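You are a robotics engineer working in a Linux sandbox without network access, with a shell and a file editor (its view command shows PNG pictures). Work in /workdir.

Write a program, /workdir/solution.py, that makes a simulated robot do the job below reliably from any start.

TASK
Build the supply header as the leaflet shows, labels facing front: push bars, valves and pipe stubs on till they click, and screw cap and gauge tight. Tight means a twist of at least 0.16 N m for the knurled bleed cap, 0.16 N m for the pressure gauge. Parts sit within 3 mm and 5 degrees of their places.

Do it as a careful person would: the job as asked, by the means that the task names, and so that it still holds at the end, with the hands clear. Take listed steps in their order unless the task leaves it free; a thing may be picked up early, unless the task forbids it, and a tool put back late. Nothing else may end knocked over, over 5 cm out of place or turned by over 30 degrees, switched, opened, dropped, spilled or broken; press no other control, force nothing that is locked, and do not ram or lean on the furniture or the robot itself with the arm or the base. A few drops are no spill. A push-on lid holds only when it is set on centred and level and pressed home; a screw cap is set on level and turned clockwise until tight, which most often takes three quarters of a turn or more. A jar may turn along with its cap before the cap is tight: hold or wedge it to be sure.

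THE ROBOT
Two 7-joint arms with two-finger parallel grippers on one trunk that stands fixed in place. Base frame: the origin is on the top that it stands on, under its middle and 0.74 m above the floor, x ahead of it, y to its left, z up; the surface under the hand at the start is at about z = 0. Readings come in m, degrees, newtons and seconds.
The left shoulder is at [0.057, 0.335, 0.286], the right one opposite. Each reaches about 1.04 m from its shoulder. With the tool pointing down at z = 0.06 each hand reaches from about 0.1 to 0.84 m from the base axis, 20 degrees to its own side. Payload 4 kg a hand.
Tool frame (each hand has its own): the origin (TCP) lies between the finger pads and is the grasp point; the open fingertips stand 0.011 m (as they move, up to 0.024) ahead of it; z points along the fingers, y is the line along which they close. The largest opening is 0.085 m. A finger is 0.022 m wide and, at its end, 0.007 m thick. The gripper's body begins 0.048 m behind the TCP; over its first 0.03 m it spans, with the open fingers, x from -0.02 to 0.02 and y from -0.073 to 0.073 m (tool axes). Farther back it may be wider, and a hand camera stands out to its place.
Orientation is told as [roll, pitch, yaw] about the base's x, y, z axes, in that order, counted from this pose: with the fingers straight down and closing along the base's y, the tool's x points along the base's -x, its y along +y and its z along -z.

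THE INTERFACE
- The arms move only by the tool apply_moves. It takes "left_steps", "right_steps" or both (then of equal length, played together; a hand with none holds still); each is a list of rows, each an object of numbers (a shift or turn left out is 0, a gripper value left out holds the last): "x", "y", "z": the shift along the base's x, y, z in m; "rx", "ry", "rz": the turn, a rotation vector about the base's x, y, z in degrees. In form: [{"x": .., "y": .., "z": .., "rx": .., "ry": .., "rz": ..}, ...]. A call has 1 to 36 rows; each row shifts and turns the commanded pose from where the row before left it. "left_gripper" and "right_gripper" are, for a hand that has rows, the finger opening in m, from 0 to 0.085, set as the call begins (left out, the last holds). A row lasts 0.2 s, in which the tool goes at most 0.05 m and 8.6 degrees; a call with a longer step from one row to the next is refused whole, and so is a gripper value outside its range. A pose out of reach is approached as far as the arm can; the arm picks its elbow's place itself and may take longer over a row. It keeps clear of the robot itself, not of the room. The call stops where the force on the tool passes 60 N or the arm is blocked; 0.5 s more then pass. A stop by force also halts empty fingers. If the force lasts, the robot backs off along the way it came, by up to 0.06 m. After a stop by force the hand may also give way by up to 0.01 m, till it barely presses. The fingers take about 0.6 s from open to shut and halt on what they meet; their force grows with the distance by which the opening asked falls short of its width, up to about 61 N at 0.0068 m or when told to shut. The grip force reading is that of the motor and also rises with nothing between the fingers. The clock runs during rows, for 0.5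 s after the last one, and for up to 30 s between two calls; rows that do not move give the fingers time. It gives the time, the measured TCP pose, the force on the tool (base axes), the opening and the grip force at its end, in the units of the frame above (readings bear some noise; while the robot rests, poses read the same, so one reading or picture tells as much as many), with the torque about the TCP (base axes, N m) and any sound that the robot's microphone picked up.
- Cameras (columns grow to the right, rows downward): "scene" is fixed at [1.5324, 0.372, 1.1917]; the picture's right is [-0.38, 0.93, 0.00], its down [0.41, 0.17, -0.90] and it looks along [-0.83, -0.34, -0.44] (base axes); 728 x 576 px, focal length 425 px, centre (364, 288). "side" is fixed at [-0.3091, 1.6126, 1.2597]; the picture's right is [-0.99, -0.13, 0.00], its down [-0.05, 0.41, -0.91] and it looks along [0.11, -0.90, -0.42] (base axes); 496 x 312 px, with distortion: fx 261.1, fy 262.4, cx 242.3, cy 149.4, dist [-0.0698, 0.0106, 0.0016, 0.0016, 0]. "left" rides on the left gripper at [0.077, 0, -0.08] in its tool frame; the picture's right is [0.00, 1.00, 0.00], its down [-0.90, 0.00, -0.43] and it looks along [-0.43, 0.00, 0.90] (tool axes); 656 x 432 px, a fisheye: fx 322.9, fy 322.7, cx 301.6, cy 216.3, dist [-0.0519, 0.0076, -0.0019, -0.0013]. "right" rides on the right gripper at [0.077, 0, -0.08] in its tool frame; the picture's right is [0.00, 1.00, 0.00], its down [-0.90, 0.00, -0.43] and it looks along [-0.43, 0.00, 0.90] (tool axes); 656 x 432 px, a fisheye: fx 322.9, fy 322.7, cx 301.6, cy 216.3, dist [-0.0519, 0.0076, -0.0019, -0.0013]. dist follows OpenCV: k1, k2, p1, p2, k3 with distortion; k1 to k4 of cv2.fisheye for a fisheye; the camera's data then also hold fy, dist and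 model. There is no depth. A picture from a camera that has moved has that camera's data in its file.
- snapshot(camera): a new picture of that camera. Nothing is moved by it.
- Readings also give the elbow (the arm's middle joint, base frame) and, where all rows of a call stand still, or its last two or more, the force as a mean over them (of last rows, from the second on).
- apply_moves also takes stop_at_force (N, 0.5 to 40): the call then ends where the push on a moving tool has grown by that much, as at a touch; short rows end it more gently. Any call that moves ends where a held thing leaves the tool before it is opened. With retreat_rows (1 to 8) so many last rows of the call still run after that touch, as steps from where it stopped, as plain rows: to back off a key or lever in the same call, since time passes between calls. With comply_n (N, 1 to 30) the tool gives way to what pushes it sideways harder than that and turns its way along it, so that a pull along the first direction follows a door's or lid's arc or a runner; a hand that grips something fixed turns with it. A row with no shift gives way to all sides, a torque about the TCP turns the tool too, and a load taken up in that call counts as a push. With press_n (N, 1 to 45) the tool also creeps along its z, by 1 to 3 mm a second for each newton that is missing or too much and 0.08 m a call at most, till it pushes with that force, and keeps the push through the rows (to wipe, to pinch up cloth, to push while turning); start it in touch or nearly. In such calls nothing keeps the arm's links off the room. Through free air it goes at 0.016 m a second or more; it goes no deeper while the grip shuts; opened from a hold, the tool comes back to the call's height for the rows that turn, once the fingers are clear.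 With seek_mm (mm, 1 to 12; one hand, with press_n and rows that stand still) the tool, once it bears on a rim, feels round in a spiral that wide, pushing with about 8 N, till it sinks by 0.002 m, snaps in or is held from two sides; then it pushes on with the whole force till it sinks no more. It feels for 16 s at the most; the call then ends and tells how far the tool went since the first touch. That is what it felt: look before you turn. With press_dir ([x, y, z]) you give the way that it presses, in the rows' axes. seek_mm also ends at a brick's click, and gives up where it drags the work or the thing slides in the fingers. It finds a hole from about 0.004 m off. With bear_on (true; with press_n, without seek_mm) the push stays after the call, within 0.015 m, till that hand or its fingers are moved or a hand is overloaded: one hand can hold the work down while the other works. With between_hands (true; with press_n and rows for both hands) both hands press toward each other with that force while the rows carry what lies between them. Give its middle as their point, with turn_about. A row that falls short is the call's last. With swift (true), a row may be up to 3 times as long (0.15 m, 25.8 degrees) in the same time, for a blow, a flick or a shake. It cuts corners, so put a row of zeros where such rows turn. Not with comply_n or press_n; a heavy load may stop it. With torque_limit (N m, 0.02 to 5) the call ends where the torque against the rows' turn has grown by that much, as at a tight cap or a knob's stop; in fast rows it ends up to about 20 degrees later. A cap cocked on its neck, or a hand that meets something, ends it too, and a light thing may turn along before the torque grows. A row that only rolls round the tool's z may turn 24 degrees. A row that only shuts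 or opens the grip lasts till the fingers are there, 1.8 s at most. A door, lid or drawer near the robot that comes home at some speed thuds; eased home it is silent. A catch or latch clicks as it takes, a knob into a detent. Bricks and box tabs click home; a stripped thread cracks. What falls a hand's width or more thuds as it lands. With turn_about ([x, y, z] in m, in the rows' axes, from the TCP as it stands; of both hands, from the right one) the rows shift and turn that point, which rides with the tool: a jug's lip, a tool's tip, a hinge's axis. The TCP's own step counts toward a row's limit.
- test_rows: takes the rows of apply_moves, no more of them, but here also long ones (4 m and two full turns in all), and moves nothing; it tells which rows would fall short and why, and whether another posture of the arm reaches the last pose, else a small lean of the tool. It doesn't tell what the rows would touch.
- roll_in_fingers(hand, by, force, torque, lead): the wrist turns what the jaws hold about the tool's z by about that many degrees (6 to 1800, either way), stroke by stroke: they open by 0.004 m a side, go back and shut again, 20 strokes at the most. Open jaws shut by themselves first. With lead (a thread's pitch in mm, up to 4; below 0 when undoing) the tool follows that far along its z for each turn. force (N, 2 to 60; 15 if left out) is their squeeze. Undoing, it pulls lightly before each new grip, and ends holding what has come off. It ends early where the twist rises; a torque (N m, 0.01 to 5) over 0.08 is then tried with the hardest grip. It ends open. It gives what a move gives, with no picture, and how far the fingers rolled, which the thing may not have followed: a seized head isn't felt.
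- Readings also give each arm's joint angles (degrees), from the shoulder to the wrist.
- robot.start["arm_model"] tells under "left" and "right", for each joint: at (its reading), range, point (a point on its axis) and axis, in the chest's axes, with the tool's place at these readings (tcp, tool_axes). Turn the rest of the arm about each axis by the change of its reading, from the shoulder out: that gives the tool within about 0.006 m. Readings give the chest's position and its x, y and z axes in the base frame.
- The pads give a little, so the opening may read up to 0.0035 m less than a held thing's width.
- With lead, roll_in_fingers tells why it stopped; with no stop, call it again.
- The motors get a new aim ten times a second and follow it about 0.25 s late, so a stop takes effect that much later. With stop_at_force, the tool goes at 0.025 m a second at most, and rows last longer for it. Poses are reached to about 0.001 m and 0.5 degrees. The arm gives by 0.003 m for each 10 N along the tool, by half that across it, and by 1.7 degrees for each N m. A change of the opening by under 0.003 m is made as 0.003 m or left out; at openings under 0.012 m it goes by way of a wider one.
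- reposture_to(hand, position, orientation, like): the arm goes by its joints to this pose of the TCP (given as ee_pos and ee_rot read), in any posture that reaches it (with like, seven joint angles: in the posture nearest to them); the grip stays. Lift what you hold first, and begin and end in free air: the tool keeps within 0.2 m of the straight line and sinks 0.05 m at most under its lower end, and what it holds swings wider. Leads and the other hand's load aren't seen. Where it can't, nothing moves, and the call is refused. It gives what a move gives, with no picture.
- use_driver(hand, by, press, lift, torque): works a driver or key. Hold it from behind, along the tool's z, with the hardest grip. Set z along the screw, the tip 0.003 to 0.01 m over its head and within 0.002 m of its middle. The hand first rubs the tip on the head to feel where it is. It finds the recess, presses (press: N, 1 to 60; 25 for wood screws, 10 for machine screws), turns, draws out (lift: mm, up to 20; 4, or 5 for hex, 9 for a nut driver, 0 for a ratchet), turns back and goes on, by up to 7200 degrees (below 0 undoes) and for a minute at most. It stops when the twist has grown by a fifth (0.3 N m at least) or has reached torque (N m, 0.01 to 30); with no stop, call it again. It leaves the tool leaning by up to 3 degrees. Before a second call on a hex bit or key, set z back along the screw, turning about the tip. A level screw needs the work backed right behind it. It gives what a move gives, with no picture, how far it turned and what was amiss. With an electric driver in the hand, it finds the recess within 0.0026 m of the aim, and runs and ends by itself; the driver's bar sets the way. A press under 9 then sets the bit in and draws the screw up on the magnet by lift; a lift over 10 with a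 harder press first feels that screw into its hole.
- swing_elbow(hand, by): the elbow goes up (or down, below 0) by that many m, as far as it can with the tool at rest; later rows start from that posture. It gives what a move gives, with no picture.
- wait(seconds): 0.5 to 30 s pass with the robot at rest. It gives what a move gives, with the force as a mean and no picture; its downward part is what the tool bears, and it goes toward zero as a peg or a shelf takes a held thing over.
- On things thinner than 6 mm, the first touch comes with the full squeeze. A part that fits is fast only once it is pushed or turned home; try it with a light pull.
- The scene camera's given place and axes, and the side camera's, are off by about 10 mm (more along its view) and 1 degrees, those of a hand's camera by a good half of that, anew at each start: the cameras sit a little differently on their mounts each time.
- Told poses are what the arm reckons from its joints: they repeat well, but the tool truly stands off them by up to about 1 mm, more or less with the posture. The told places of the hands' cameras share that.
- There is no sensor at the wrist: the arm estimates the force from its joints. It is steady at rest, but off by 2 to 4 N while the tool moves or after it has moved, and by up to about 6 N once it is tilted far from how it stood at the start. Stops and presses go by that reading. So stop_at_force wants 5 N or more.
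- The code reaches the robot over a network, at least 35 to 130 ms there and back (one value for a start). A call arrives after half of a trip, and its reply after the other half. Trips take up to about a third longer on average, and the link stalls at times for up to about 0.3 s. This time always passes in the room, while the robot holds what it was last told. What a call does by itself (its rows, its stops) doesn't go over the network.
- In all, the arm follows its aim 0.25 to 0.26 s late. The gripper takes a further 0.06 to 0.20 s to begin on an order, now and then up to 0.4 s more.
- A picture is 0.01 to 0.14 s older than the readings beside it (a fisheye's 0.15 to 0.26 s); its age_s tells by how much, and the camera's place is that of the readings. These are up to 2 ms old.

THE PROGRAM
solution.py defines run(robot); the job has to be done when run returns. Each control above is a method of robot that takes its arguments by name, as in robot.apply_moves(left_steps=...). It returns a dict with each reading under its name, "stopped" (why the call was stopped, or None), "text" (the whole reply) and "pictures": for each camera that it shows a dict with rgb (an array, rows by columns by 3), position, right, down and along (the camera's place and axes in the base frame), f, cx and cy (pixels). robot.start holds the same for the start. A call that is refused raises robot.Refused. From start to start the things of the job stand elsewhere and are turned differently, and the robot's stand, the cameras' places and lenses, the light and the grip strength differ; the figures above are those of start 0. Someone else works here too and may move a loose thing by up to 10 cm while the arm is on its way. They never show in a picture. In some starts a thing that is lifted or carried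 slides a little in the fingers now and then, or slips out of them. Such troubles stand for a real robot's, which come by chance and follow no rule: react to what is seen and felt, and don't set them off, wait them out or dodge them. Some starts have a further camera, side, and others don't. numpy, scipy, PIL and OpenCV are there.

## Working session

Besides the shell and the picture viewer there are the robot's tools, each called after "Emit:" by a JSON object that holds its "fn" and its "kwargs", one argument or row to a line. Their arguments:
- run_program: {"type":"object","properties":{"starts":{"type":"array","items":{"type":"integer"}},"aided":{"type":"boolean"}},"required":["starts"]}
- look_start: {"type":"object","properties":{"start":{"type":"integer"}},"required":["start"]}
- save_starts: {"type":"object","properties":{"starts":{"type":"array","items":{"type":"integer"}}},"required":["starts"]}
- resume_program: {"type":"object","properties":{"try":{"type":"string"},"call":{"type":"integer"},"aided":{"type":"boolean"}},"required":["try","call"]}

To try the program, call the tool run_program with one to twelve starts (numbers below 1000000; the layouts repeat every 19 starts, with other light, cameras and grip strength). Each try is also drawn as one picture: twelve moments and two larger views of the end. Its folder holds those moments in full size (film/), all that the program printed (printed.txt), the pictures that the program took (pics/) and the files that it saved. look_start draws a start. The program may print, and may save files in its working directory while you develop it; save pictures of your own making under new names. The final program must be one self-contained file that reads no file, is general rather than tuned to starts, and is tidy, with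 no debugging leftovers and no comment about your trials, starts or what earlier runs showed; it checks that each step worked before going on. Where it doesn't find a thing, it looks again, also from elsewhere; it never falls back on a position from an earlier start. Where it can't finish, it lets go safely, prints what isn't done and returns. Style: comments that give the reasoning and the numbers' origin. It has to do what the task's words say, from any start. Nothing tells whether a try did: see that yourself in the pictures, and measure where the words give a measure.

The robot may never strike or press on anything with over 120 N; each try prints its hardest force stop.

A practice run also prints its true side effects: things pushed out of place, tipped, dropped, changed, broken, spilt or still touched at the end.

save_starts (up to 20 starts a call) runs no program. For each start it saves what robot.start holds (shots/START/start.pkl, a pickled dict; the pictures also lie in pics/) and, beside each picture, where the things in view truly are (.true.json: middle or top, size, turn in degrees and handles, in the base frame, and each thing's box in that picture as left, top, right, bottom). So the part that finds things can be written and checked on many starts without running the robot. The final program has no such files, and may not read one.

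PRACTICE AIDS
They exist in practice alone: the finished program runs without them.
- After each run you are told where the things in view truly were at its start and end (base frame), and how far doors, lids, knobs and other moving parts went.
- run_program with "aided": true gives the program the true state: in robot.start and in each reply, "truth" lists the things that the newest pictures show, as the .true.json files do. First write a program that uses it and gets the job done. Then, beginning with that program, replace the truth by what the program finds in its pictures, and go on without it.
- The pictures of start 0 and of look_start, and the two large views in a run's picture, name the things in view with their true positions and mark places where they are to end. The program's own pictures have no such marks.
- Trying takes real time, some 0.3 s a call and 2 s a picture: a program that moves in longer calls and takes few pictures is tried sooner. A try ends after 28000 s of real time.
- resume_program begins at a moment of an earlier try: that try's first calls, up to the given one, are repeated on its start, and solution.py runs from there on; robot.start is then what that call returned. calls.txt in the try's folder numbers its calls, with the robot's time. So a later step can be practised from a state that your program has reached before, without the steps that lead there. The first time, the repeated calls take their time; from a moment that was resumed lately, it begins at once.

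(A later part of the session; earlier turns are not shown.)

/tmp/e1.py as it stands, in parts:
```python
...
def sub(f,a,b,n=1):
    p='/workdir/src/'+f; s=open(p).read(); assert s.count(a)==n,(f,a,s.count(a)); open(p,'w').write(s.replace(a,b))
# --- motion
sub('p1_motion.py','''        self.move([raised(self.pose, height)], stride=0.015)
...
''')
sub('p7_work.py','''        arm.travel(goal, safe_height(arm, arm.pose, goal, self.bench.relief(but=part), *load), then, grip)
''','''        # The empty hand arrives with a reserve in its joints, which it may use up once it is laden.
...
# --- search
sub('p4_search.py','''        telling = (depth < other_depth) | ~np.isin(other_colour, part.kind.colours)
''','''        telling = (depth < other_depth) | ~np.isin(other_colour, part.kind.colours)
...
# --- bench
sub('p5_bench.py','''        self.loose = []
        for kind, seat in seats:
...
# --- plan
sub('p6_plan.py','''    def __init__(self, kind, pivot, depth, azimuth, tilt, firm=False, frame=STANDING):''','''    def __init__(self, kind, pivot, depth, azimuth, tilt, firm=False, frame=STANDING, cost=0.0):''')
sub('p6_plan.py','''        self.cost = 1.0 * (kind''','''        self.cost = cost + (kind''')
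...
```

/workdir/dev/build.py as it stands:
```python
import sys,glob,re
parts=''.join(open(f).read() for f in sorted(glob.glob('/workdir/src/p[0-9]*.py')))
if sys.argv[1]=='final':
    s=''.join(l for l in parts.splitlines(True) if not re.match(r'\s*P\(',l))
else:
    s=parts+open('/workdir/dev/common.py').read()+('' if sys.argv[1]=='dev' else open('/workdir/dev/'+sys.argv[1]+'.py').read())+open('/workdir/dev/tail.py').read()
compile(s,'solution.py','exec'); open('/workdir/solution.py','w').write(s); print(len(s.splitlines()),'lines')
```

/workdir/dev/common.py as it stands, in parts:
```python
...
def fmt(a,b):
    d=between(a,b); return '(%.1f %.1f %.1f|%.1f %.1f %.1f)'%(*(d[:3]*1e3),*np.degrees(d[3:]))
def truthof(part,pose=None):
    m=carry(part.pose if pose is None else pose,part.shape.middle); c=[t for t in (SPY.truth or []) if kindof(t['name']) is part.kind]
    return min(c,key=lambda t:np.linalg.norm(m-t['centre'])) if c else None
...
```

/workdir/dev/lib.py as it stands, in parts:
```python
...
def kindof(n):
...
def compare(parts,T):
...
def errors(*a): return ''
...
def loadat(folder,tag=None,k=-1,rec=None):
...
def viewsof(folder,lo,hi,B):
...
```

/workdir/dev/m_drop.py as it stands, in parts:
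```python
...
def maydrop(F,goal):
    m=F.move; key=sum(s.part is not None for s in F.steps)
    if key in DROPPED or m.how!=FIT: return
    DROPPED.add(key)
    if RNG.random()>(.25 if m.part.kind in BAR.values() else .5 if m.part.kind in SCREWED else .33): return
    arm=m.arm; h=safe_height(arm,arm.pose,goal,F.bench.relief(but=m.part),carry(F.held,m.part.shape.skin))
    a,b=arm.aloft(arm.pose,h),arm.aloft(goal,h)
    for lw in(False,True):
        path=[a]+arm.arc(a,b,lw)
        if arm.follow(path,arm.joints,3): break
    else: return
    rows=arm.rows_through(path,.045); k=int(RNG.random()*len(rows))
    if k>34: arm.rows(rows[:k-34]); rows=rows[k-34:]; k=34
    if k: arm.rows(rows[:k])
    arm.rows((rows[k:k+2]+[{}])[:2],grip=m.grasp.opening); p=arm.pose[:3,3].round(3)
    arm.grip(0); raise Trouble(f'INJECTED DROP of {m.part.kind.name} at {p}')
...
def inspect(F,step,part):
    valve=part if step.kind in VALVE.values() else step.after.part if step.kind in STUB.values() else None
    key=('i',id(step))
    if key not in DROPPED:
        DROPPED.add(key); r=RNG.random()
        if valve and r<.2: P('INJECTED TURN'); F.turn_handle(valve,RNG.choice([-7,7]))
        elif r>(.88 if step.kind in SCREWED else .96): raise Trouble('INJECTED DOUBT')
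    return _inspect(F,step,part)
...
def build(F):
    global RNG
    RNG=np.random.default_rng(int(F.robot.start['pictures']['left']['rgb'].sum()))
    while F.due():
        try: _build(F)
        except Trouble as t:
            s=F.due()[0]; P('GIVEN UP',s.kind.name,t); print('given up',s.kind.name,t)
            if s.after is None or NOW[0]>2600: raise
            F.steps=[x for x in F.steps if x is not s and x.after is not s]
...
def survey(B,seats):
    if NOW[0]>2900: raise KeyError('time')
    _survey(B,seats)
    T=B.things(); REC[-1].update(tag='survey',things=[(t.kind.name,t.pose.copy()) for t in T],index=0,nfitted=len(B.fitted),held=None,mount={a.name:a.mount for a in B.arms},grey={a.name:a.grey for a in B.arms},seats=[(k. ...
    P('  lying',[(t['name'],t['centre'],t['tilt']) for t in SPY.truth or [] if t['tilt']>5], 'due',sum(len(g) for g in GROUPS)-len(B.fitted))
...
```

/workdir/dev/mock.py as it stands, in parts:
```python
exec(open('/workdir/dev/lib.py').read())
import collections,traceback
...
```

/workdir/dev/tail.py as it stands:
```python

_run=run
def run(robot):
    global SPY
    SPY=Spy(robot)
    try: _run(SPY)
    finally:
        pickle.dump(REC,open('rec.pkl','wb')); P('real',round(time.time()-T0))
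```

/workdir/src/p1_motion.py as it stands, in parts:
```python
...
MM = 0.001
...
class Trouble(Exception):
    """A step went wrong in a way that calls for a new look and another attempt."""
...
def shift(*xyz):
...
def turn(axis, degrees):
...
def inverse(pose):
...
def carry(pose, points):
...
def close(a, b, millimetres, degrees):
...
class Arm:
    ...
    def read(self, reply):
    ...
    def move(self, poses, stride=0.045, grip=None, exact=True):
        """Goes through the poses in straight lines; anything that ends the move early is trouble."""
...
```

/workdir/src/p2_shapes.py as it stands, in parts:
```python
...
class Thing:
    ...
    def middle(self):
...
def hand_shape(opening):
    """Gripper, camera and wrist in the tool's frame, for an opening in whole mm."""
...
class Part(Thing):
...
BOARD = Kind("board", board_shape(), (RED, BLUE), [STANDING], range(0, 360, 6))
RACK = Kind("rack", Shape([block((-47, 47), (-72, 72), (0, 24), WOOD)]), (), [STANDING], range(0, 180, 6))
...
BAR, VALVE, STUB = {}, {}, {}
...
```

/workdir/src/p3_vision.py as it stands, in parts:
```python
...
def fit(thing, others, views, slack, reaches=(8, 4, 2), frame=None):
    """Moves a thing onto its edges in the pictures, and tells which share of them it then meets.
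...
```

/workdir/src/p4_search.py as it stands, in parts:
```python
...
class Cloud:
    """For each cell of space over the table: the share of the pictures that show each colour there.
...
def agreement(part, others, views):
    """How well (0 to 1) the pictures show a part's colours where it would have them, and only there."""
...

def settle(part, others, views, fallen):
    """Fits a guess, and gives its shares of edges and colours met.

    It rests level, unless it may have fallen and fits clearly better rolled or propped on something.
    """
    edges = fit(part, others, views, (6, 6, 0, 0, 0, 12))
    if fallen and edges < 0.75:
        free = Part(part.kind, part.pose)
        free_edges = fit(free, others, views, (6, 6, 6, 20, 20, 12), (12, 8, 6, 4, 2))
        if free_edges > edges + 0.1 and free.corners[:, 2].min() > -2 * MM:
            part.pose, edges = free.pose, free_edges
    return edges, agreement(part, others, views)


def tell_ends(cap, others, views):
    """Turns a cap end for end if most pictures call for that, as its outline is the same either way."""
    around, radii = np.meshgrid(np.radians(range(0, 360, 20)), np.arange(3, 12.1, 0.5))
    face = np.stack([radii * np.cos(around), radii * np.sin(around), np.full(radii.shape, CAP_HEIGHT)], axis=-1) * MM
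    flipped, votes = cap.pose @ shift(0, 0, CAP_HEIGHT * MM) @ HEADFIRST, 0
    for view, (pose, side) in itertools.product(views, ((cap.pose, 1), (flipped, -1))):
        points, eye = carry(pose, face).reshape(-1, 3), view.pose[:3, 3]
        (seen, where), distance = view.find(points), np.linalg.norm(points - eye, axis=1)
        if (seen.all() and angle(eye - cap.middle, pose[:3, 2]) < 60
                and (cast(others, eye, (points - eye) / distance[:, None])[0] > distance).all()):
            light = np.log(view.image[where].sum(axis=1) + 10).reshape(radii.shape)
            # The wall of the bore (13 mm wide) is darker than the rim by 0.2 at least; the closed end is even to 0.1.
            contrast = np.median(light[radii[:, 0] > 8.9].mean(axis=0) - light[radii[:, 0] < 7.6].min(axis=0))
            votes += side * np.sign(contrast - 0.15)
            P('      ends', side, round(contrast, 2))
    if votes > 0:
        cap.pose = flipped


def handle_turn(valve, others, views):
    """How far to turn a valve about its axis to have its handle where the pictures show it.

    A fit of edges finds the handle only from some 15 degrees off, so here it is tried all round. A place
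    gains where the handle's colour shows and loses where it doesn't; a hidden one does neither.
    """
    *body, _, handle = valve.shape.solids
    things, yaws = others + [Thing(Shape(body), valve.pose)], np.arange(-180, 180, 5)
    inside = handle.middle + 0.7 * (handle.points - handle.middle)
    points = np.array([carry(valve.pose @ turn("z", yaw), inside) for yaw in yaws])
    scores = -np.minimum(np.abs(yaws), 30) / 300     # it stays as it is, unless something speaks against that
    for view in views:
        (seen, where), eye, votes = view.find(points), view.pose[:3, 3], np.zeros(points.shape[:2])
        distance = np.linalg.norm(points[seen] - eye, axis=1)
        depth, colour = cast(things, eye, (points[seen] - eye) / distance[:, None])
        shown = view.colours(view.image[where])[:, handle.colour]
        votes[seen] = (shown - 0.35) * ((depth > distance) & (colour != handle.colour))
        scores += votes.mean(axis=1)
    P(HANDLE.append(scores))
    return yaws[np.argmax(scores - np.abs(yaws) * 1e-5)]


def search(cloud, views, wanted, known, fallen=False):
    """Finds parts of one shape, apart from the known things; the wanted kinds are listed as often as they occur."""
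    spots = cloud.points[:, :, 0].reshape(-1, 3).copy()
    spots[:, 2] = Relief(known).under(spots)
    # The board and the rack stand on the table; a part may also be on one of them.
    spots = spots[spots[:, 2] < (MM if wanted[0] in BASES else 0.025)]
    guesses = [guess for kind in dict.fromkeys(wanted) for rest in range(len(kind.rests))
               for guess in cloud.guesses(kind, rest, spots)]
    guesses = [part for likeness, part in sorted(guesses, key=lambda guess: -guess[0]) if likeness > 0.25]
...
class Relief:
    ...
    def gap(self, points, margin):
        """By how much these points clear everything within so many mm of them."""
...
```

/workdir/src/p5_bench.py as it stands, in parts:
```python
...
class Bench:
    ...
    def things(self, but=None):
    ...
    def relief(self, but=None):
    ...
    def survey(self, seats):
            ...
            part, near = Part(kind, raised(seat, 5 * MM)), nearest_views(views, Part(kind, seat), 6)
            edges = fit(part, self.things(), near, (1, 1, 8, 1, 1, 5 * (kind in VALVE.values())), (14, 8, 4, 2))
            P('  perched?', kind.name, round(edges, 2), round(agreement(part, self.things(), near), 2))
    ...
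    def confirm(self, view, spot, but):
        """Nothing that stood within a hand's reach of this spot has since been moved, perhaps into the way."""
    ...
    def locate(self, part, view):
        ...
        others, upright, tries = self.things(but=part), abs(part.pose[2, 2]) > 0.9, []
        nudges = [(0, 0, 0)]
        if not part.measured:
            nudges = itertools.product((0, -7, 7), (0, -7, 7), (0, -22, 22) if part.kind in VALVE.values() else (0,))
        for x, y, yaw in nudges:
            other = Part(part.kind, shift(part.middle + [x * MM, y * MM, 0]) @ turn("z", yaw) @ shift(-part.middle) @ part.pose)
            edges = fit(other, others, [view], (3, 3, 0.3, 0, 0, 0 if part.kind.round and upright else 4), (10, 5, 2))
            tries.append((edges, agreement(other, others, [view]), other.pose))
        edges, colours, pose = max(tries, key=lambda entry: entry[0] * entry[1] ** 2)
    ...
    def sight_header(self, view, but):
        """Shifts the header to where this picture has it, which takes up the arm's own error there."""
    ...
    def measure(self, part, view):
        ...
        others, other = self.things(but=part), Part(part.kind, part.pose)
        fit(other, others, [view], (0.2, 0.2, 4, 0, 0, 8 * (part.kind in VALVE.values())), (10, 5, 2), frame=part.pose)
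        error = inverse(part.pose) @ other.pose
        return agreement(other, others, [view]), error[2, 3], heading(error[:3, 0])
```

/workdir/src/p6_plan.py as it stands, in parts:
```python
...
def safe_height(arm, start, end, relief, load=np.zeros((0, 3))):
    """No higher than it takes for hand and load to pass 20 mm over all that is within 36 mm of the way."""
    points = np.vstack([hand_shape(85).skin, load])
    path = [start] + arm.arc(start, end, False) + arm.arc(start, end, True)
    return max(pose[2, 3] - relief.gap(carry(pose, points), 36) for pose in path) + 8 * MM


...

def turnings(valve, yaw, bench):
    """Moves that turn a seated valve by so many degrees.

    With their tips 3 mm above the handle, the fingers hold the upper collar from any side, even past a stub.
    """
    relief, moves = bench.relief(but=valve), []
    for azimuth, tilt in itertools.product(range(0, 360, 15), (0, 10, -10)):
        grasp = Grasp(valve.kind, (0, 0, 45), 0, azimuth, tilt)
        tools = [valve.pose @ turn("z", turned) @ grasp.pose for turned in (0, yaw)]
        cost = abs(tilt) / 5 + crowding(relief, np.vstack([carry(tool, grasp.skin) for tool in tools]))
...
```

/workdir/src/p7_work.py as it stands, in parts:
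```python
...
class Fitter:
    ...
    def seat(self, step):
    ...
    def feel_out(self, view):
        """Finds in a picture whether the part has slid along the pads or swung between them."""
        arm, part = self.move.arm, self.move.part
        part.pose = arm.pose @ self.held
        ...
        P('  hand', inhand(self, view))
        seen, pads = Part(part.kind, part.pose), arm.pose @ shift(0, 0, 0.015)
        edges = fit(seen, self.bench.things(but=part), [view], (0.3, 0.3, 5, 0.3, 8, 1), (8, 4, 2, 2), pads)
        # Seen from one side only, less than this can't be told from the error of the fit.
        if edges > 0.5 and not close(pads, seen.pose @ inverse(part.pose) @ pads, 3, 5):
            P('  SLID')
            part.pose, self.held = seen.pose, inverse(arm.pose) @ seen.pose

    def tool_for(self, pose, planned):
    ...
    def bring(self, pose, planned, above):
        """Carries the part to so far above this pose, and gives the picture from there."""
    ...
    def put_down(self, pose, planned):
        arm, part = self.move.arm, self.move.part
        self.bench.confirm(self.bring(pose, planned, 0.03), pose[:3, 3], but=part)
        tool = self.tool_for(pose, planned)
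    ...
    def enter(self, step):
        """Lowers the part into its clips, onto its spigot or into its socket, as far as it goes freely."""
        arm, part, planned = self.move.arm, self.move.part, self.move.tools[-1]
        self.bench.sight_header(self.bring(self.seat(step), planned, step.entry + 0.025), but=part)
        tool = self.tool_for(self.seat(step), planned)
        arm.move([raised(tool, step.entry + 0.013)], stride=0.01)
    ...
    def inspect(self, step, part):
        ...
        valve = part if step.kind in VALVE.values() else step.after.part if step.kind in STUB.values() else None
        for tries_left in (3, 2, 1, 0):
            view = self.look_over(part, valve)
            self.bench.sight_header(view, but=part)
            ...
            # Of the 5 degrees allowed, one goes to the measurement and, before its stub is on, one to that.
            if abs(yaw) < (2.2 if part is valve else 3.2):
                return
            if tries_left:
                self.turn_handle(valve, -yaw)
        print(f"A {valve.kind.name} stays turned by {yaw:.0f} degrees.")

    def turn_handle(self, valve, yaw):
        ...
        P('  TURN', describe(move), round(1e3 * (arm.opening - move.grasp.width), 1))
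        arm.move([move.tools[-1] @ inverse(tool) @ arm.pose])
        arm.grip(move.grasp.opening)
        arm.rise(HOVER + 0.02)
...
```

```bash
cd /workdir; export OMP_NUM_THREADS=1 OPENBLAS_NUM_THREADS=1; cat > /tmp/e23.py <<'EOF'
exec(open('/tmp/e1.py').read().split('# --- motion')[0])
import re
p='/workdir/src/p4_search.py'; s=open(p).read()
i,j=s.index('def handle_turn'),s.index('def search(')
block=s[i:j]; s=s[:i]+s[j:]
block=block.replace("    P(HANDLE.append(scores))\n","").replace('''    scores = -np.minimum(np.abs(yaws), 30) / 300     # it stays as it is, unless something speaks against that
''','''    scores = -np.interp(np.abs(yaws), (0, 30, 180), (0, 0.1, 0.11))    # of like places, the nearest
''').replace("np.argmax(scores - np.abs(yaws) * 1e-5)","np.argmax(scores)")
block+='''def fit_part(part, others, views, *how):
    """A fit, which is done over if an upright valve's handle then shows somewhere else."""
    edges = fit(part, others, views, *how)
    if part.kind in VALVE.values() and abs(part.pose[2, 2]) > 0.9:
        yaw = handle_turn(part, others, views)
        if abs(yaw) > 10:
            P('      handle', yaw)
            part.pose = part.pose @ turn("z", yaw)
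            edges = fit(part, others, views, *how)
    return edges


'''
s=s.replace('def settle(',block+'def settle(')
open(p,'w').write(s)
sub('p4_search.py','    edges = fit(part, others, views, (6, 6, 0, 0, 0, 12))','    edges = fit_part(part, others, views, (6, 6, 0, 0, 0, 12))')
sub('p5_bench.py','edges = fit(part, self.things(), near, (1, 1, 8, 1, 1, 5 * (kind in VALVE.values())), (14, 8, 4, 2))','edges = fit_part(part, self.things(), near, (1, 1, 8, 1, 1, 5 * (kind in VALVE.values())), (14, 8, 4, 2))')
sub('p5_bench.py','''        nudges = [(0, 0, 0)]
        if not part.measured:
            nudges = itertools.product((0, -7, 7), (0, -7, 7), (0, -22, 22) if part.kind in VALVE.values() else (0,))
        for x, y, yaw in nudges:
            other = Part(part.kind, shift(part.middle + [x * MM, y * MM, 0]) @ turn("z", yaw) @ shift(-part.middle) @ part.pose)
            edges = fit(other, others, [view], (3, 3, 0.3, 0, 0, 0 if part.kind.round and upright else 4), (10, 5, 2))
''','''        slack = (3, 3, 0.3, 0, 0, 0 if part.kind.round and upright else 4)
        for x, y in itertools.product((0,) if part.measured else (0, -7, 7), repeat=2):
            other = Part(part.kind, shift(x * MM, y * MM, 0) @ part.pose)
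            edges = fit_part(other, others, [view], slack, (10, 5, 2))
''')
sub('p5_bench.py','''        fit(other, others, [view], (0.2, 0.2, 4, 0, 0, 8 * (part.kind in VALVE.values())), (10, 5, 2), frame=part.pose)
''','''        fit_part(other, others, [view], (0.2, 0.2, 4, 0, 0, 8 * (part.kind in VALVE.values())), (10, 5, 2), part.pose)
''')
sub('p6_plan.py','''    """No higher than it takes for hand and load to pass 20 mm over all that is within 36 mm of the way."""
    points = np.vstack([hand_shape(85).skin, load])
''','''    """No higher than it takes to pass 20 mm over all that is within 36 mm of the way.

    A load gets 15 mm more, as it can slide down by almost the pads' length and still be held.
    """
    points = np.vstack([hand_shape(85).skin, load])
''')
sub('p6_plan.py','''    return max(pose[2, 3] - relief.gap(carry(pose, points), 36) for pose in path) + 8 * MM
''','''    return max(pose[2, 3] - relief.gap(carry(pose, points), 36) for pose in path) + (23 if len(load) else 8) * MM
''')
sub('p6_plan.py','''def turnings(valve, yaw, bench):
    """Moves that turn a seated valve by so many degrees.
''','''def turnings(valve, yaw, bench):
    """Moves that turn a seated valve, which is off by this yaw, back by up to 45 degrees.
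''')
sub('p6_plan.py','''    relief, moves = bench.relief(but=valve), []
    for azimuth, tilt in itertools.product(range(0, 360, 15), (0, 10, -10)):
''','''    relief, moves, yaws = bench.relief(but=valve), [], np.linspace(yaw, yaw - np.clip(yaw, -45, 45), 3)
    for azimuth, tilt in itertools.product(range(0, 360, 15), (0, 10, -10)):
''')
sub('p6_plan.py','for turned in (0, yaw)]','for turned in yaws]')
sub('p7_work.py','''        seen, pads = Part(part.kind, part.pose), arm.pose @ shift(0, 0, 0.015)
        edges = fit(seen, self.bench.things(but=part), [view], (0.3, 0.3, 5, 0.3, 8, 1), (8, 4, 2, 2), pads)
        # Seen from one side only, less than this can't be told from the error of the fit.
        if edges > 0.5 and not close(pads, seen.pose @ inverse(part.pose) @ pads, 3, 5):
            P('  SLID')
            part.pose, self.held = seen.pose, inverse(arm.pose) @ seen.pose
''','''        seen = slid(part, self.bench.things(but=part), view, arm.pose @ shift(0, 0, 0.015))
        P('  SLID', fmt(part.pose, seen), errors([Part(part.kind, seen)])) if seen is not part.pose else 0
        part.pose, self.held = seen, inverse(arm.pose) @ seen
''')
sub('p7_work.py','''        """Finds in a picture whether the part has slid along the pads or swung between them."""
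''','''        """Keeps track of where the part sits in the fingers."""
''')
sub('p4_search.py','''def tell_ends(''','''def slid(part, others, view, pads):
    """A held part's pose as a picture shows it: it may have slid along the pads or swung between them."""
    near = Part(part.kind, part.pose)
    edges = fit(near, others, [view], (0.3, 0.3, 5, 0.3, 8, 1), (8, 4, 2, 2), pads)
    if edges > 0.5:
        # Seen from one side only, less than this can't be told from the error of the fit.
        return part.pose if close(pads, near.pose @ inverse(part.pose) @ pads, 3, 5) else near.pose
    tries = []
    for x, z in itertools.product(range(-30, 31, 10), range(0, 31, 10)):
        far = Part(part.kind, pads @ shift(x * MM, 0, z * MM) @ inverse(pads) @ part.pose)
        met = fit(far, others, [view], (5, 0.3, 5, 0.3, 12, 1), (16, 8, 4, 2, 2), pads)
        tries.append((met * agreement(far, others, [view]), far.pose))
    rating, pose = max(tries, key=lambda entry: entry[0])
    P('      slid?', round(edges, 2), round(agreement(near, others, [view]), 2), round(rating, 2), fmt(inverse(pads) @ part.pose, inverse(pads) @ pose))
    return pose if rating > edges * agreement(near, others, [view]) + 0.2 else part.pose


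def tell_ends(''')
sub('p7_work.py','self.bench.confirm(self.bring(pose, planned, 0.03), pose[:3, 3], but=part)','self.bench.confirm(self.bring(pose, planned, 0.04), pose[:3, 3], but=part)')
sub('p7_work.py','''        arm, part, planned = self.move.arm, self.move.part, self.move.tools[-1]
        self.bench.sight_header(self.bring(self.seat(step), planned, step.entry + 0.025), but=part)
''','''        arm, part, planned, held = self.move.arm, self.move.part, self.move.tools[-1], self.held
        view = self.bring(self.seat(step), planned, step.entry + 0.035)
        if not close(held, self.held, 12, 10):
            raise Trouble(f"the {part.kind.name} has slid too far in the fingers to be pushed home")
        self.bench.sight_header(view, but=part)
''')
sub('p7_work.py','''        for tries_left in (3, 2, 1, 0):
''','''        for tries_left in range(5, -1, -1):
''')
sub('p7_work.py','''            if abs(yaw) < (2.2 if part is valve else 3.2):
                return
            if tries_left:
                self.turn_handle(valve, -yaw)
''','''            # A turn by less than 4 degrees may be lost in the give of the pads, and is tried only twice.
            if abs(yaw) < (4 if tries_left < 4 else 2.2 if part is valve else 3.2):
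                return
            if tries_left:
                self.turn_handle(valve, yaw)
''')
sub('p7_work.py','''        arm.move([move.tools[-1] @ inverse(tool) @ arm.pose])
''','''        arm.move([turned @ inverse(tool) @ arm.pose for turned in move.tools[1:]])
''')
EOF
python3 /tmp/e23.py; cat > /tmp/w4.py <<'EOF'
exec(open('/workdir/dev/lib.py').read())
src=open('/workdir/dev/common.py').read(); exec(src[src.index('def fmt'):src.index('def truthof')])
LAST=[]
def P(*a): LAST.append(a[1:])
rng=np.random.default_rng(1)
def terr(v,k,pose):
    m=carry(pose,k.shape.middle); c=[t for t in v.truth if kindof(t['name']) is k]
    return min(((np.array(t['centre'])-m)*1e3 for t in c),key=np.linalg.norm).round() if c else np.zeros(3)
n=0;bad=0
for f in sys.argv[2:]:
    for B,v,p,e in loadat(f,'hand',None):
        pads=v.hand[0].pose@shift(0,0,.015); o=B.things(but=p); LAST.clear(); t0=time.time(); d=''
        if sys.argv[1]=='sim':
            if rng.random()>.25: continue
            a=rng.uniform(-90,90); r=rng.uniform(12,32); d=np.round([r*np.sin(np.radians(a)),0,r*np.cos(np.radians(a))]); p.pose=pads@shift(-d*MM)@inverse(pads)@p.pose
        s=slid(p,o,v,pads); er=terr(v,p.kind,s); n+=1; wrong=np.linalg.norm(er)>4; bad+=wrong
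        if (wrong if sys.argv[1]=='sim' else wrong or s is not p.pose): print(f[5:],round(e['reply']['time']),p.kind.name,d,'changed' if s is not p.pose else 'kept',er,[str(x) for x in LAST[0]] if LAST else '',round(time.time()-t0,1),flush=True)
print(n,bad)
EOF
timeout 570 python3 /tmp/w4.py real runs/018_start1{71,77,79,80,81,83} runs/017_start1{37,52} > /tmp/o1.txt 2>&1 & timeout 570 python3 /tmp/w4.py sim runs/018_start1{70,73,74,78,82,84} > /tmp/o2.txt 2>&1; wait; cat /tmp/o1.txt /tmp/o2.txt
```

```text
018_start171 146 blue bar  changed [ 1.  0. -0.]  0.1
018_start180 112 red bar  changed [-1. -0. -0.] ['0.22', '0.4', '0.5', '(-30.9 0.0 -0.7|0.0 -0.7 0.1)'] 3.8
018_start183 419 red valve  changed [ 2.  3. -1.] ['0.06', '0.36', '0.52', '(15.6 -0.0 27.5|0.0 7.8 -0.1)'] 2.5
018_start183 455 red valve  changed [-1. -2.  1.] ['0.15', '0.25', '0.78', '(13.8 0.1 25.7|-0.0 4.4 0.1)'] 1.7
018_start183 880 red valve  changed [-1. -1. -1.] ['0.09', '0.47', '0.66', '(0.3 0.5 28.2|0.1 0.7 1.1)'] 2.2
018_start183 910 red valve  changed [-1.  0. -0.] ['0.14', '0.48', '0.65', '(0.6 -0.3 29.1|0.1 2.0 -0.5)'] 2.0
018_start183 918 red valve  changed [-0.  0.  0.] ['0.26', '0.7', '0.76', '(-1.6 -0.1 16.6|0.1 -0.2 -0.4)'] 1.7
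018_start183 1411 red stub  changed [-2. -4. -2.] ['0.41', '0.96', '0.66', '(7.1 -0.0 -2.0|0.1 4.2 -0.0)'] 1.4
018_start183 1731 blue valve  changed [-0.  1.  0.]  0.1
017_start137 1874 blue valve  kept [-4. -1. -1.]  0.0
017_start152 745 red stub  changed [-3.  1. -2.] ['0.38', '0.95', '0.64', '(8.1 -0.1 -2.4|0.0 4.7 0.0)'] 1.4
017_start152 1936 blue stub  changed [ 1. -1.  1.]  0.0
157 2
018_start174 996 blue stub [16.  0. 26.] changed [-4.  0. -2.] ['0.05', '0.66', '0.56', '(21.1 0.5 22.6|-0.0 2.9 -0.5)'] 1.6
018_start178 585 red stub [-4.  0. 11.] changed [-3. -3. -7.]  0.0
26 2
```

```bash
cd /workdir; python3 - <<'EOF'
import glob,re
import numpy as np
for f in sorted(glob.glob('runs/01[3-8]_*/log.txt')):
    cur=''
    for l in open(f):
        m=re.match(r' *[\d.]+ ((?:red|blue|bleed) \w+|gauge) (left|right) cost.*lean (\S+) yaw (\S+) w (\d+) tip (\S+) (\w+)',l)
        if m: cur=m.group(1)+' lean '+m.group(3)+' yaw '+m.group(4)+' tip '+m.group(6)+' '+m.group(7)
        m=re.match(r' *([\d.]+) +hand col ([\d.]+) loose ([\d.]+) (\(.*?\)) true\((\S+) (\S+) (\S+)\|yaw (\S+) tilt (\S+)\)',l)
        if m:
            e=np.array([float(m.group(i)) for i in(5,6,7)])
            if 2.6<np.linalg.norm(e)<10 and 'seat' in cur: print(f[5:17],m.group(1),cur,'col',m.group(2),'e',m.group(3),m.group(4),e,m.group(8),m.group(9))
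EOF
```

```text
015_start122 188.0 red valve lean 0/0 yaw -150/30 tip 17 seat col 0.93 e 0.78 (0.4 0.2 -0.5|0.2 0.2 -0.6) [1.8 2.  0.2] 0.4 0/0
017_start139 927.4 red valve lean 0/0 yaw -137/-17 tip 17 seat col 0.87 e 0.61 (-0.1 0.4 3.2|0.1 -1.7 0.7) [-0.3 -0.  -4.1] 0.1 2/0
017_start142 1198.0 red stub lean 7/10 yaw 133/-165 tip 38 seat col 0.94 e 0.61 (-0.7 0.2 -1.1|-0.2 -3.8 0.2) [-2.9  0.  -0.6] 0.0 3/0
017_start149 2358.6 blue valve lean 60/30 yaw -99/-180 tip 24 seat col 0.95 e 0.80 (-0.2 0.3 -0.2|0.1 0.1 0.0) [0.1 2.8 0.1] -29.0 0/0
018_start171 146.0 blue bar lean 0/0 yaw -81/-90 tip 3 seat col 0.73 e 0.75 (-0.1 -0.6 6.1|-0.1 0.1 0.2) [ 0.1  0.4 -6.5] 0.1 0/0
018_start181 706.2 blue valve lean 30/30 yaw -161/163 tip 38 seat col 0.90 e 0.88 (-0.4 0.4 -0.5|0.2 -0.2 -1.1) [-0.1  3.4  0.5] -35.8 1/0
```

```bash
cd /workdir; export OMP_NUM_THREADS=1 OPENBLAS_NUM_THREADS=1; cat > /tmp/e24.py <<'EOF'
exec(open('/tmp/e1.py').read().split('# --- motion')[0])
sub('p4_search.py','''    if edges > 0.5:
        # Seen from one side only, less than this can't be told from the error of the fit.
        return part.pose if close(pads, near.pose @ inverse(part.pose) @ pads, 3, 5) else near.pose
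    tries = []
''','''    colours = agreement(near, others, [view])
    if edges > 0.5 or colours > 0.8:
        # Seen from one side only, less than this can't be told from the error of the fit.
        return near.pose if edges > 0.5 and not close(pads, near.pose @ inverse(part.pose) @ pads, 3, 5) else part.pose
    # It isn't near where it was, or is poorly lit: only a clearly better fit farther off tells which.
    tries = [(edges * colours + 0.2, part.pose)]
''')
sub('p4_search.py','''    rating, pose = max(tries, key=lambda entry: entry[0])
    P('      slid?', round(edges, 2), round(agreement(near, others, [view]), 2), round(rating, 2), fmt(inverse(pads) @ part.pose, inverse(pads) @ pose))
    return pose if rating > edges * agreement(near, others, [view]) + 0.2 else part.pose
''','''    P('      slid?', round(edges, 2), round(colours, 2), round(max(t[0] for t in tries[1:]), 2))
    return max(tries, key=lambda entry: entry[0])[1]
''')
EOF
python3 /tmp/e24.py; cat > /tmp/w5.py <<'EOF'
exec(open('/workdir/dev/lib.py').read())
H=[]
def P(*a):
    if str(a[0]).strip()=='handle': H.append(int(a[1]))
for f in sys.argv[1:]:
    rec=pickle.load(open(f+'/rec.pkl','rb')); B,v,p,e=loadat(f,'take',0,rec); V=viewsof(f,0,e['reply']['time']-5,B); y=B.board.middle[1]; H.clear()
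    known=[p for p in B.things() if p.kind in(BOARD,RACK,*BAR.values())]; t0=time.time()
    c=Cloud(V,(0.0,y-.55,0),(0.56,y+.55,0.08),0.0035); q=search(c,V,[*VALVE.values()]*3,known)
    T=[t for t in rec[0]['truth'] if 'valve' in t['name']]
    print(f[-3:],len(V),[(float(a[1]),float(a[2]),a[3]) if not isinstance(a,str) else a for a in compare(q,T)],H,round(time.time()-t0),flush=True)
EOF
timeout 570 python3 /tmp/w5.py runs/018_start18* runs/016_start13* > /tmp/o1.txt 2>&1 & timeout 570 python3 /tmp/w5.py runs/018_start17* runs/016_start14[0135] > /tmp/o2.txt 2>&1; wait; cat /tmp/o1.txt /tmp/o2.txt
```

```text
180 12 [(0.9, 0.5, 0), (0.6, 1.0, 0), (1.4, 1.8, 0), (0.6, 0.0, -1), (1.4, -0.4, 0), (0.8, -1.2, 0)] [125, -170, -65, -125, 35, 170, -180, 60, -130, -60, 75, -80, 65, -70, 70, -90, -40, -75, 35, 85, 120, -120] 35
181 12 [(1.0, 0.4, 0), (0.3, -0.5, 0), (0.3, -0.6, 0), (0.5, -0.3, 0), (0.8, 1.0, 0), (0.7, 0.5, 0)] [-180, -70, 70, -175, 145, -150, 105, -75, 140, -50, -95, 65, -145, 105, 110, -140, 90, -50, 25, 50, 160, -145, 15, -145] 32
182 12 [(0.7, -0.0, 0), (1.2, 0.1, 0), (1.0, 0.2, 0), (0.8, -0.5, 0), (0.8, -0.4, 0), (0.8, 0.2, 0)] [-55, 120, 45, -135, -100, 105, -80, 170, 60, -105, -60, 130, -130, -160, 80, -105, 20, -20, -160, -40, 65, 100, 55, -15] 29
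183 12 [(1.2, 0.0, -1), (1.1, 0.4, 0), (1.0, -0.5, 0), (0.9, 0.0, -1), (1.8, -0.2, 0), (0.8, -0.4, 0)] [170, -150, -15, 40, 170, 125, 135, -45, -155, -135, 90, -90, -55, -160, 140, 75, 50, 170, 25, -145, -35] 26
184 12 [(0.1, -0.8, 0), (0.0, 0.6, 0), (0.3, 1.5, 0), (0.2, 0.5, 0), (0.1, 0.4, 0), (0.4, 0.0, -1)] [-55, -125, 100, -175, 125, -160, 30, 110, -120, 160, -20, 130, -45, -130, 45, -145, -45, -45, 135, -180, 40, -60, -175, 15, -105, 100] 28
133 12 [(1.2, -0.1, 0), (1.2, 0.4, 0), (1.3, 0.3, 0), (0.9, 0.4, 0), (0.8, 1.1, 0), (0.7, 0.0, -1)] [65, -130, -45, 100, 130, -60, -25, 125, -140, 100, 20, 135, -135, -15, 45, -165, -110, 145, -155, -175, -45, 55, -135, 150, -180, -60] 29
135 12 [(1.4, 0.2, 0), (1.4, 0.6, 0), (0.7, 0.4, 0), (0.9, 1.1, 0), (0.6, 1.4, 0), (0.5, -0.2, 0)] [-165, -125, 15, 105, 165, -45, -135, 125, 75, -80, 160, 105, -85, 40, -160, 160, 60, -160, -150, -20, -110, -65, 65, -175, 55] 30
136 12 [(0.6, -0.3, 0), (0.5, -0.2, 0), (0.6, -0.7, 0), (0.4, -0.4, 0), (0.5, 0.0, -1), (0.1, 0.3, 0)] [-115, 65, 115, -75, 115, -145, 130, -170, -130, -20, 40, -90, 125, -180, -175, -20, 15, -125, 150, 15, -145, -40, 160, 25, -155] 28
170 12 [(0.5, 0.5, 0), (1.3, 0.1, 0), (1.2, -0.6, 0), (0.6, -0.6, 0), (1.0, 0.4, 0), (0.9, -0.2, 0)] [-40, -145, 105, 20, -155, 125, -85, 155, 55, -125, -180, -140, 55, -175, -35, 105, 160, 25, -40, -130, -15, -85, 105, -135, -100, 170, 65] 36
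171 12 [(0.4, 0.3, 0), (0.5, 1.2, 0), (0.4, 0.2, 0), (0.1, 0.6, 0), (0.2, 0.9, 0), (0.1, 0.0, -1)] [-50, -125, 60, 110, 120, -35, 135, -110, 15, 35, 140, -135, -15, -155, 45, 140, -150, -45, 165, 50, -135, 145, 170, -65, -15] 30
173 12 [(1.0, 0.2, 0), (0.5, -0.3, 0), (0.1, 0.2, 0), (0.7, 0.5, 0), (0.2, 1.0, 0), (0.4, 0.4, 0)] [-170, -125, 55, 100, 170, 170, 70, -125, -25, -30, -160, -80, 100, -130, 155, -150, 55, -150, -75, 175, -135, -60, 60, 55, 140, -175] 28
174 12 [(0.9, 0.0, 0), (0.9, -0.4, 0), (0.5, -0.4, 0), (0.9, 0.1, 0), (0.9, 0.0, -1), (1.0, -0.2, 0)] [145, -155, -75, -165, 35, 155, -65, -145, 65, 155, -145, -75, 115, -150, -115, 65, 155, -150, -125, 140, -35, -170, 30] 31
177 12 [(0.2, 0.4, 0), (0.6, 0.8, 0), (0.2, 0.3, 0), (0.3, 0.2, 0), (0.4, -0.6, 0), (0.6, -0.2, 0)] [-65, -135, 110, 135, 70, -85, -175, -80, 100, -180, 80, 115, 70, -65, -150, -60, -55, 65, 140, -130, 50, 45, -150, 125, -30, 170, 35, -40] 32
178 12 [(0.5, -0.2, 0), (1.1, -0.6, 0), (0.8, 0.7, 0), (0.6, 0.0, -1), (1.0, -0.5, 0), (1.0, 0.0, -1)] [-165, -105, 120, 35, 160, 110, 140, -30, -165, 65, -180, 25, 160, -165, -25, -180, 30, -125, 140, -105, -180, -85, 40, -50] 25
179 12 [(0.3, -0.2, 0), (0.5, 0.7, 0), (1.3, 0.0, -1), (1.2, -1.0, 0), (0.4, 0.5, 0), (0.6, -0.2, 0)] [-75, -140, 95, -80, 70, 150, -45, -155, 65, -145, 90, -20, -20, 125, -170, -50, 25, -100, 50, 150] 27
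140 12 [(0.7, -0.2, 0), (0.5, -0.5, 0), (0.8, 0.0, 0), (1.1, 0.0, -1), (0.4, -0.4, 0), (1.1, 0.0, -1)] [155, -150, -25, 25, -165, -120, -180, -30, 60, -95, -175, 30, -80, -160, 110, 155, 115, 140, -175, -135, 40, -60] 24
141 12 [(0.4, 0.7, 0), (0.2, -0.2, 0), (0.7, 0.0, -1), (0.3, 0.8, 0), (0.6, 0.9, 0), (0.4, -0.8, 0)] [150, -30, -140, 75, 30, 95, -90, -140, -95, -95, 85, -155, 90, -135, -70, 100, 135, 150, -90, -20, 40, -140] 24
143 12 [(1.1, 0.5, 0), (0.6, 0.1, 0), (0.4, -0.1, 0), (0.6, -1.2, 0), (0.6, 0.0, 0), (0.5, 0.1, 0)] [-90, -150, 70, 140, 120, 110, -90, -160, 90, -120, -160, 140, -180, -40, 50, -15, 150, -135, 45, 145, -150] 28
145 12 [(0.8, 0.0, -1), (0.9, -1.0, 0), (1.0, -0.0, 0), (1.3, 0.0, -1), (1.1, -0.0, 0), (1.3, 0.3, 0)] [-170, -130, 105, -15, 170, -150, 145, -15, -140, -155, 95, -55, -180, 130, 65, 60, 175, 25, -35, -150] 23
```

```bash
cd /workdir; export OMP_NUM_THREADS=1 OPENBLAS_NUM_THREADS=1; (python3 dev/mock.py runs/013_start11[5-9] runs/016_start14[56] > /tmp/o1.txt 2>&1 &  python3 dev/mock.py runs/013_start12[0-4] runs/016_start15[01] > /tmp/o2.txt 2>&1; wait); cat /tmp/o1.txt /tmp/o2.txt; python3 /tmp/s7.py 017 | cut -c1-170 | tail -60
```

```text
115 0.4 cpu 14 sim 558 bL bL gR cL vL vL vL sL vLU vLU vLU sL sL RPl vLU vL vL vL RPl sL sL sL
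116 0.4 cpu 20 sim 620 bL bLS bLT bL gR RPl cL vL vL vL sL sL sL vLU vLU vLU vL vLU vLU vL RPl vL sL RPl vLU sL sL
117 0.3 cpu 25 sim 523 bL bR RPl gR cR vL vL vL sL sL sL vL vL vLS RPl vL sL sL vLU sL
118 0.3 cpu 20 sim 621 bL bR gR cR vL RPl vLU vLU vL vLU vLU vL RPl sL vLU vLU vLU sL sL vL vL vL RPl sL RPl vLU sL sL
119 0.4 cpu 17 sim 566 bL bL gR cL vL vL vLU vLU vL sL sL sL vL vL vLU vL sL sL vLU sL vLU
145 0.3 cpu 35 sim 697 bL bR gR cR vL vLU vL vLS RPl vL RPl sL vLU vLU sL vLU sL vL vL vLS vLS vL RPl sL sL vLU vLU sL vLU
146 0.3 cpu 35 sim 536 bL bR RPl gR cR vL RPl vL vL sL sL RPl sL vL vL vLS vLS vL sL RPl sL sL vLU
120 0.1 cpu 48 sim 658 bL bLS bRT bR RPr gL cL vL RPl vLS vL vL sL vLU vLU vLU sL sR vRU vL vL vL sL sL sR RPr
121 0.3 cpu 75 sim 665 bL bR RPl gR cR vL RPl vL vL sL RPl sL RPl sL vLU vLU vLU vL vLU vLU vLS vLS RPl vL RPl RPl vLS vLS vL sL RPl vLU sL sL
122 0.1 cpu 36 sim 566 bL bL gL cL vL RPl vL vLS vLS vL sL sL sR RPl vL vL RPl vL sL sL vLU sR
123 0.4 cpu 39 sim 672 bL bL gR cL vL vLU RPl vLU vL vLU vLU vL sL vLU vLU vLU sL sL vL vL RPl vLS RPl vLS vL sL vLU sL sL
124 0.1 cpu 17 sim 597 bL bLT bL gR cR vL RPl vL vLU vLU vL sL sL sL vL vL vLU vL sL sL vLU sL vLU
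150 0.3 cpu 40 sim 654 bL bR gR cR vL vLU vL vLS RPl vL sL vLU vLU sL vLU sL vL vL vLS RPl vL RPl RPl sL sL vLU vLU sL vLU
151 0.4 cpu 14 sim 491 bL bL gR cL vL vL vL sL sL sL vL vL vL sL sL sL vLU
   1685 REAL SLIP [] | F ok
   1898 blue valve [([330,596,12],91)] | S F
   2052 REAL SLIP [] | H | S F ok
== 138
   1209 red valve [([435,650,12],91)] | F ok
   1696 red valve [([450,565,12],91)] | S S F ok
   1952 red stub [([273,270,26],89)] | S F ok
   2243 blue valve [([229,648,12],91)] | F ok
   2554 blue stub [] | F ok
== 139
   125 blue bar [([416,269,13],90),([222,64,40],57)] | S T F ok
   1053 red stub [([-4,245,8],89)] | F ok
   2190 blue valve [([311,315,12],91)] | S F ok
   2462 blue stub [([-12,247,8],89),([139,33,8],89)] | F doubt | F ok
   2881 blue stub [([-12,247,8],89),([399,40,8],89)] | S noway ...
== 142
   172 gauge [([289,131,21],92)] | S S F ok
   490 bleed cap [] | noplan | noplan | F ok
   1066 red stub [([464,198,8],89)] | F ok
   1349 red stub [([458,464,8],89)] | S F ok
   1730 blue valve [([264,726,12],91)] | S F ok
   1913 blue stub [([286,391,26],89)] | noplan | noplan | noplan | noplan | noplan FAIL
== 144
   204 red bar [] | F
   331 REAL SLIP [] | F ok
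   611 gauge [([466,-247,18],65)] | S F ok
   889 bleed cap [] | F notin | noplan | F notin | noplan | noplan FAIL
   1931 red stub [] | noplan | noplan | noplan | noplan | noplan FAIL
   2559 REAL SLIP [] | F ok
   2752 blue valve [] | S F ok
   3047 blue stub ...
== 149
   154 blue bar [([442,69,13],90)] | S T F F ok
   608 red valve [([413,261,12],91),([342,517,12],91)] | F ok
   1172 red stub [([470,116,8],89)] | H | H | H | noplan | noplan | S S F ok
   1982 blue valve [([233,481,12],91)] | S F ok
   2235 blue valve [([408,440,18],90)] | F ok
   2466 blue stub [([274,82,43],56)] | noplan | S F noway | F ok
== 152
   445 red valve [([466,411,12],91),([130,562,12],91)] | F ok
   851 red stub [([159,237,8],89)] | noplan | noplan | noplan | noplan | noplan FAIL
   1656 blue stub [([159,237,8],89)] | F ok
   1804 blue stub [([159,237,8],89),([90,78,21],114)] | F ok
== 154
   112 blue bar [([419,540,13],90),([283,393,31],90)] | S T T H H | H | H | H | loop | H | H | H | H | H | H | H | H | loop | H | H | H | H | H | H | H | H | loop | H ...
== 155
   170 gauge [([396,19,18],180)] | S S gone | S noway | S gone | S F ok
   788 bleed cap [([309,44,9],180)] | F notin | noplan | noplan | noplan | noplan FAIL
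   1490 red valve [([361,493,12],91),([213,532,12],91)] | F ok
   1838 blue valve [([213,527,12],91),([221,626,12],91)] | F ok
   2193 blue valve [([213,527,12],91),([260,408,36],90)] | H | noplan | noplan | noplan | noplan FAIL
== 162
   123 red bar [([364,104,37],77),([425,-46,13],90)] | H | H | unseen | unseen | unseen | unseen | unseen FAIL
== 167
   197 gauge [([336,-155,21],91)] | H | H | H | S
   710 REAL SLIP [] | S F ok
   997 bleed cap [([325,-158,9],180)] | noplan | noplan | noplan | noplan | noplan FAIL
   1734 red valve [([309,219,12],91),([340,373,12],91)] | S F ok
   2100 red valve [([422,182,12],91)] | S F ok
   2359 red stub [] | F ok
```

```bash
cd /workdir; sed -i 's/(.25 if m.part.kind in BAR.values() else .5 if m.part.kind in SCREWED else .33)/(.3 if m.part.kind in BAR.values() else .6 if m.part.kind in SCREWED else .28)/; s/RNG.choice(\[-7,7\])/RNG.choice([-7,7,-40,40])/; s/if valve and r<.2:/if valve and r<.12:/; s/NOW\[0\]>2900/NOW[0]>2600/; s/NOW\[0\]>2600: raise$/NOW[0]>2400: raise/' dev/m_drop.py; grep -n "NOW\[0\]\|RNG.choice" dev/m_drop.py; python3 dev/build.py m_drop
```

```text
26:        if valve and r<.12: P('INJECTED TURN'); F.turn_handle(valve,RNG.choice([-7,7,-40,40]))
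45:            if s.after is None or NOW[0]>2400: raise
50:    if NOW[0]>2600: raise KeyError('time')
2187 lines
```

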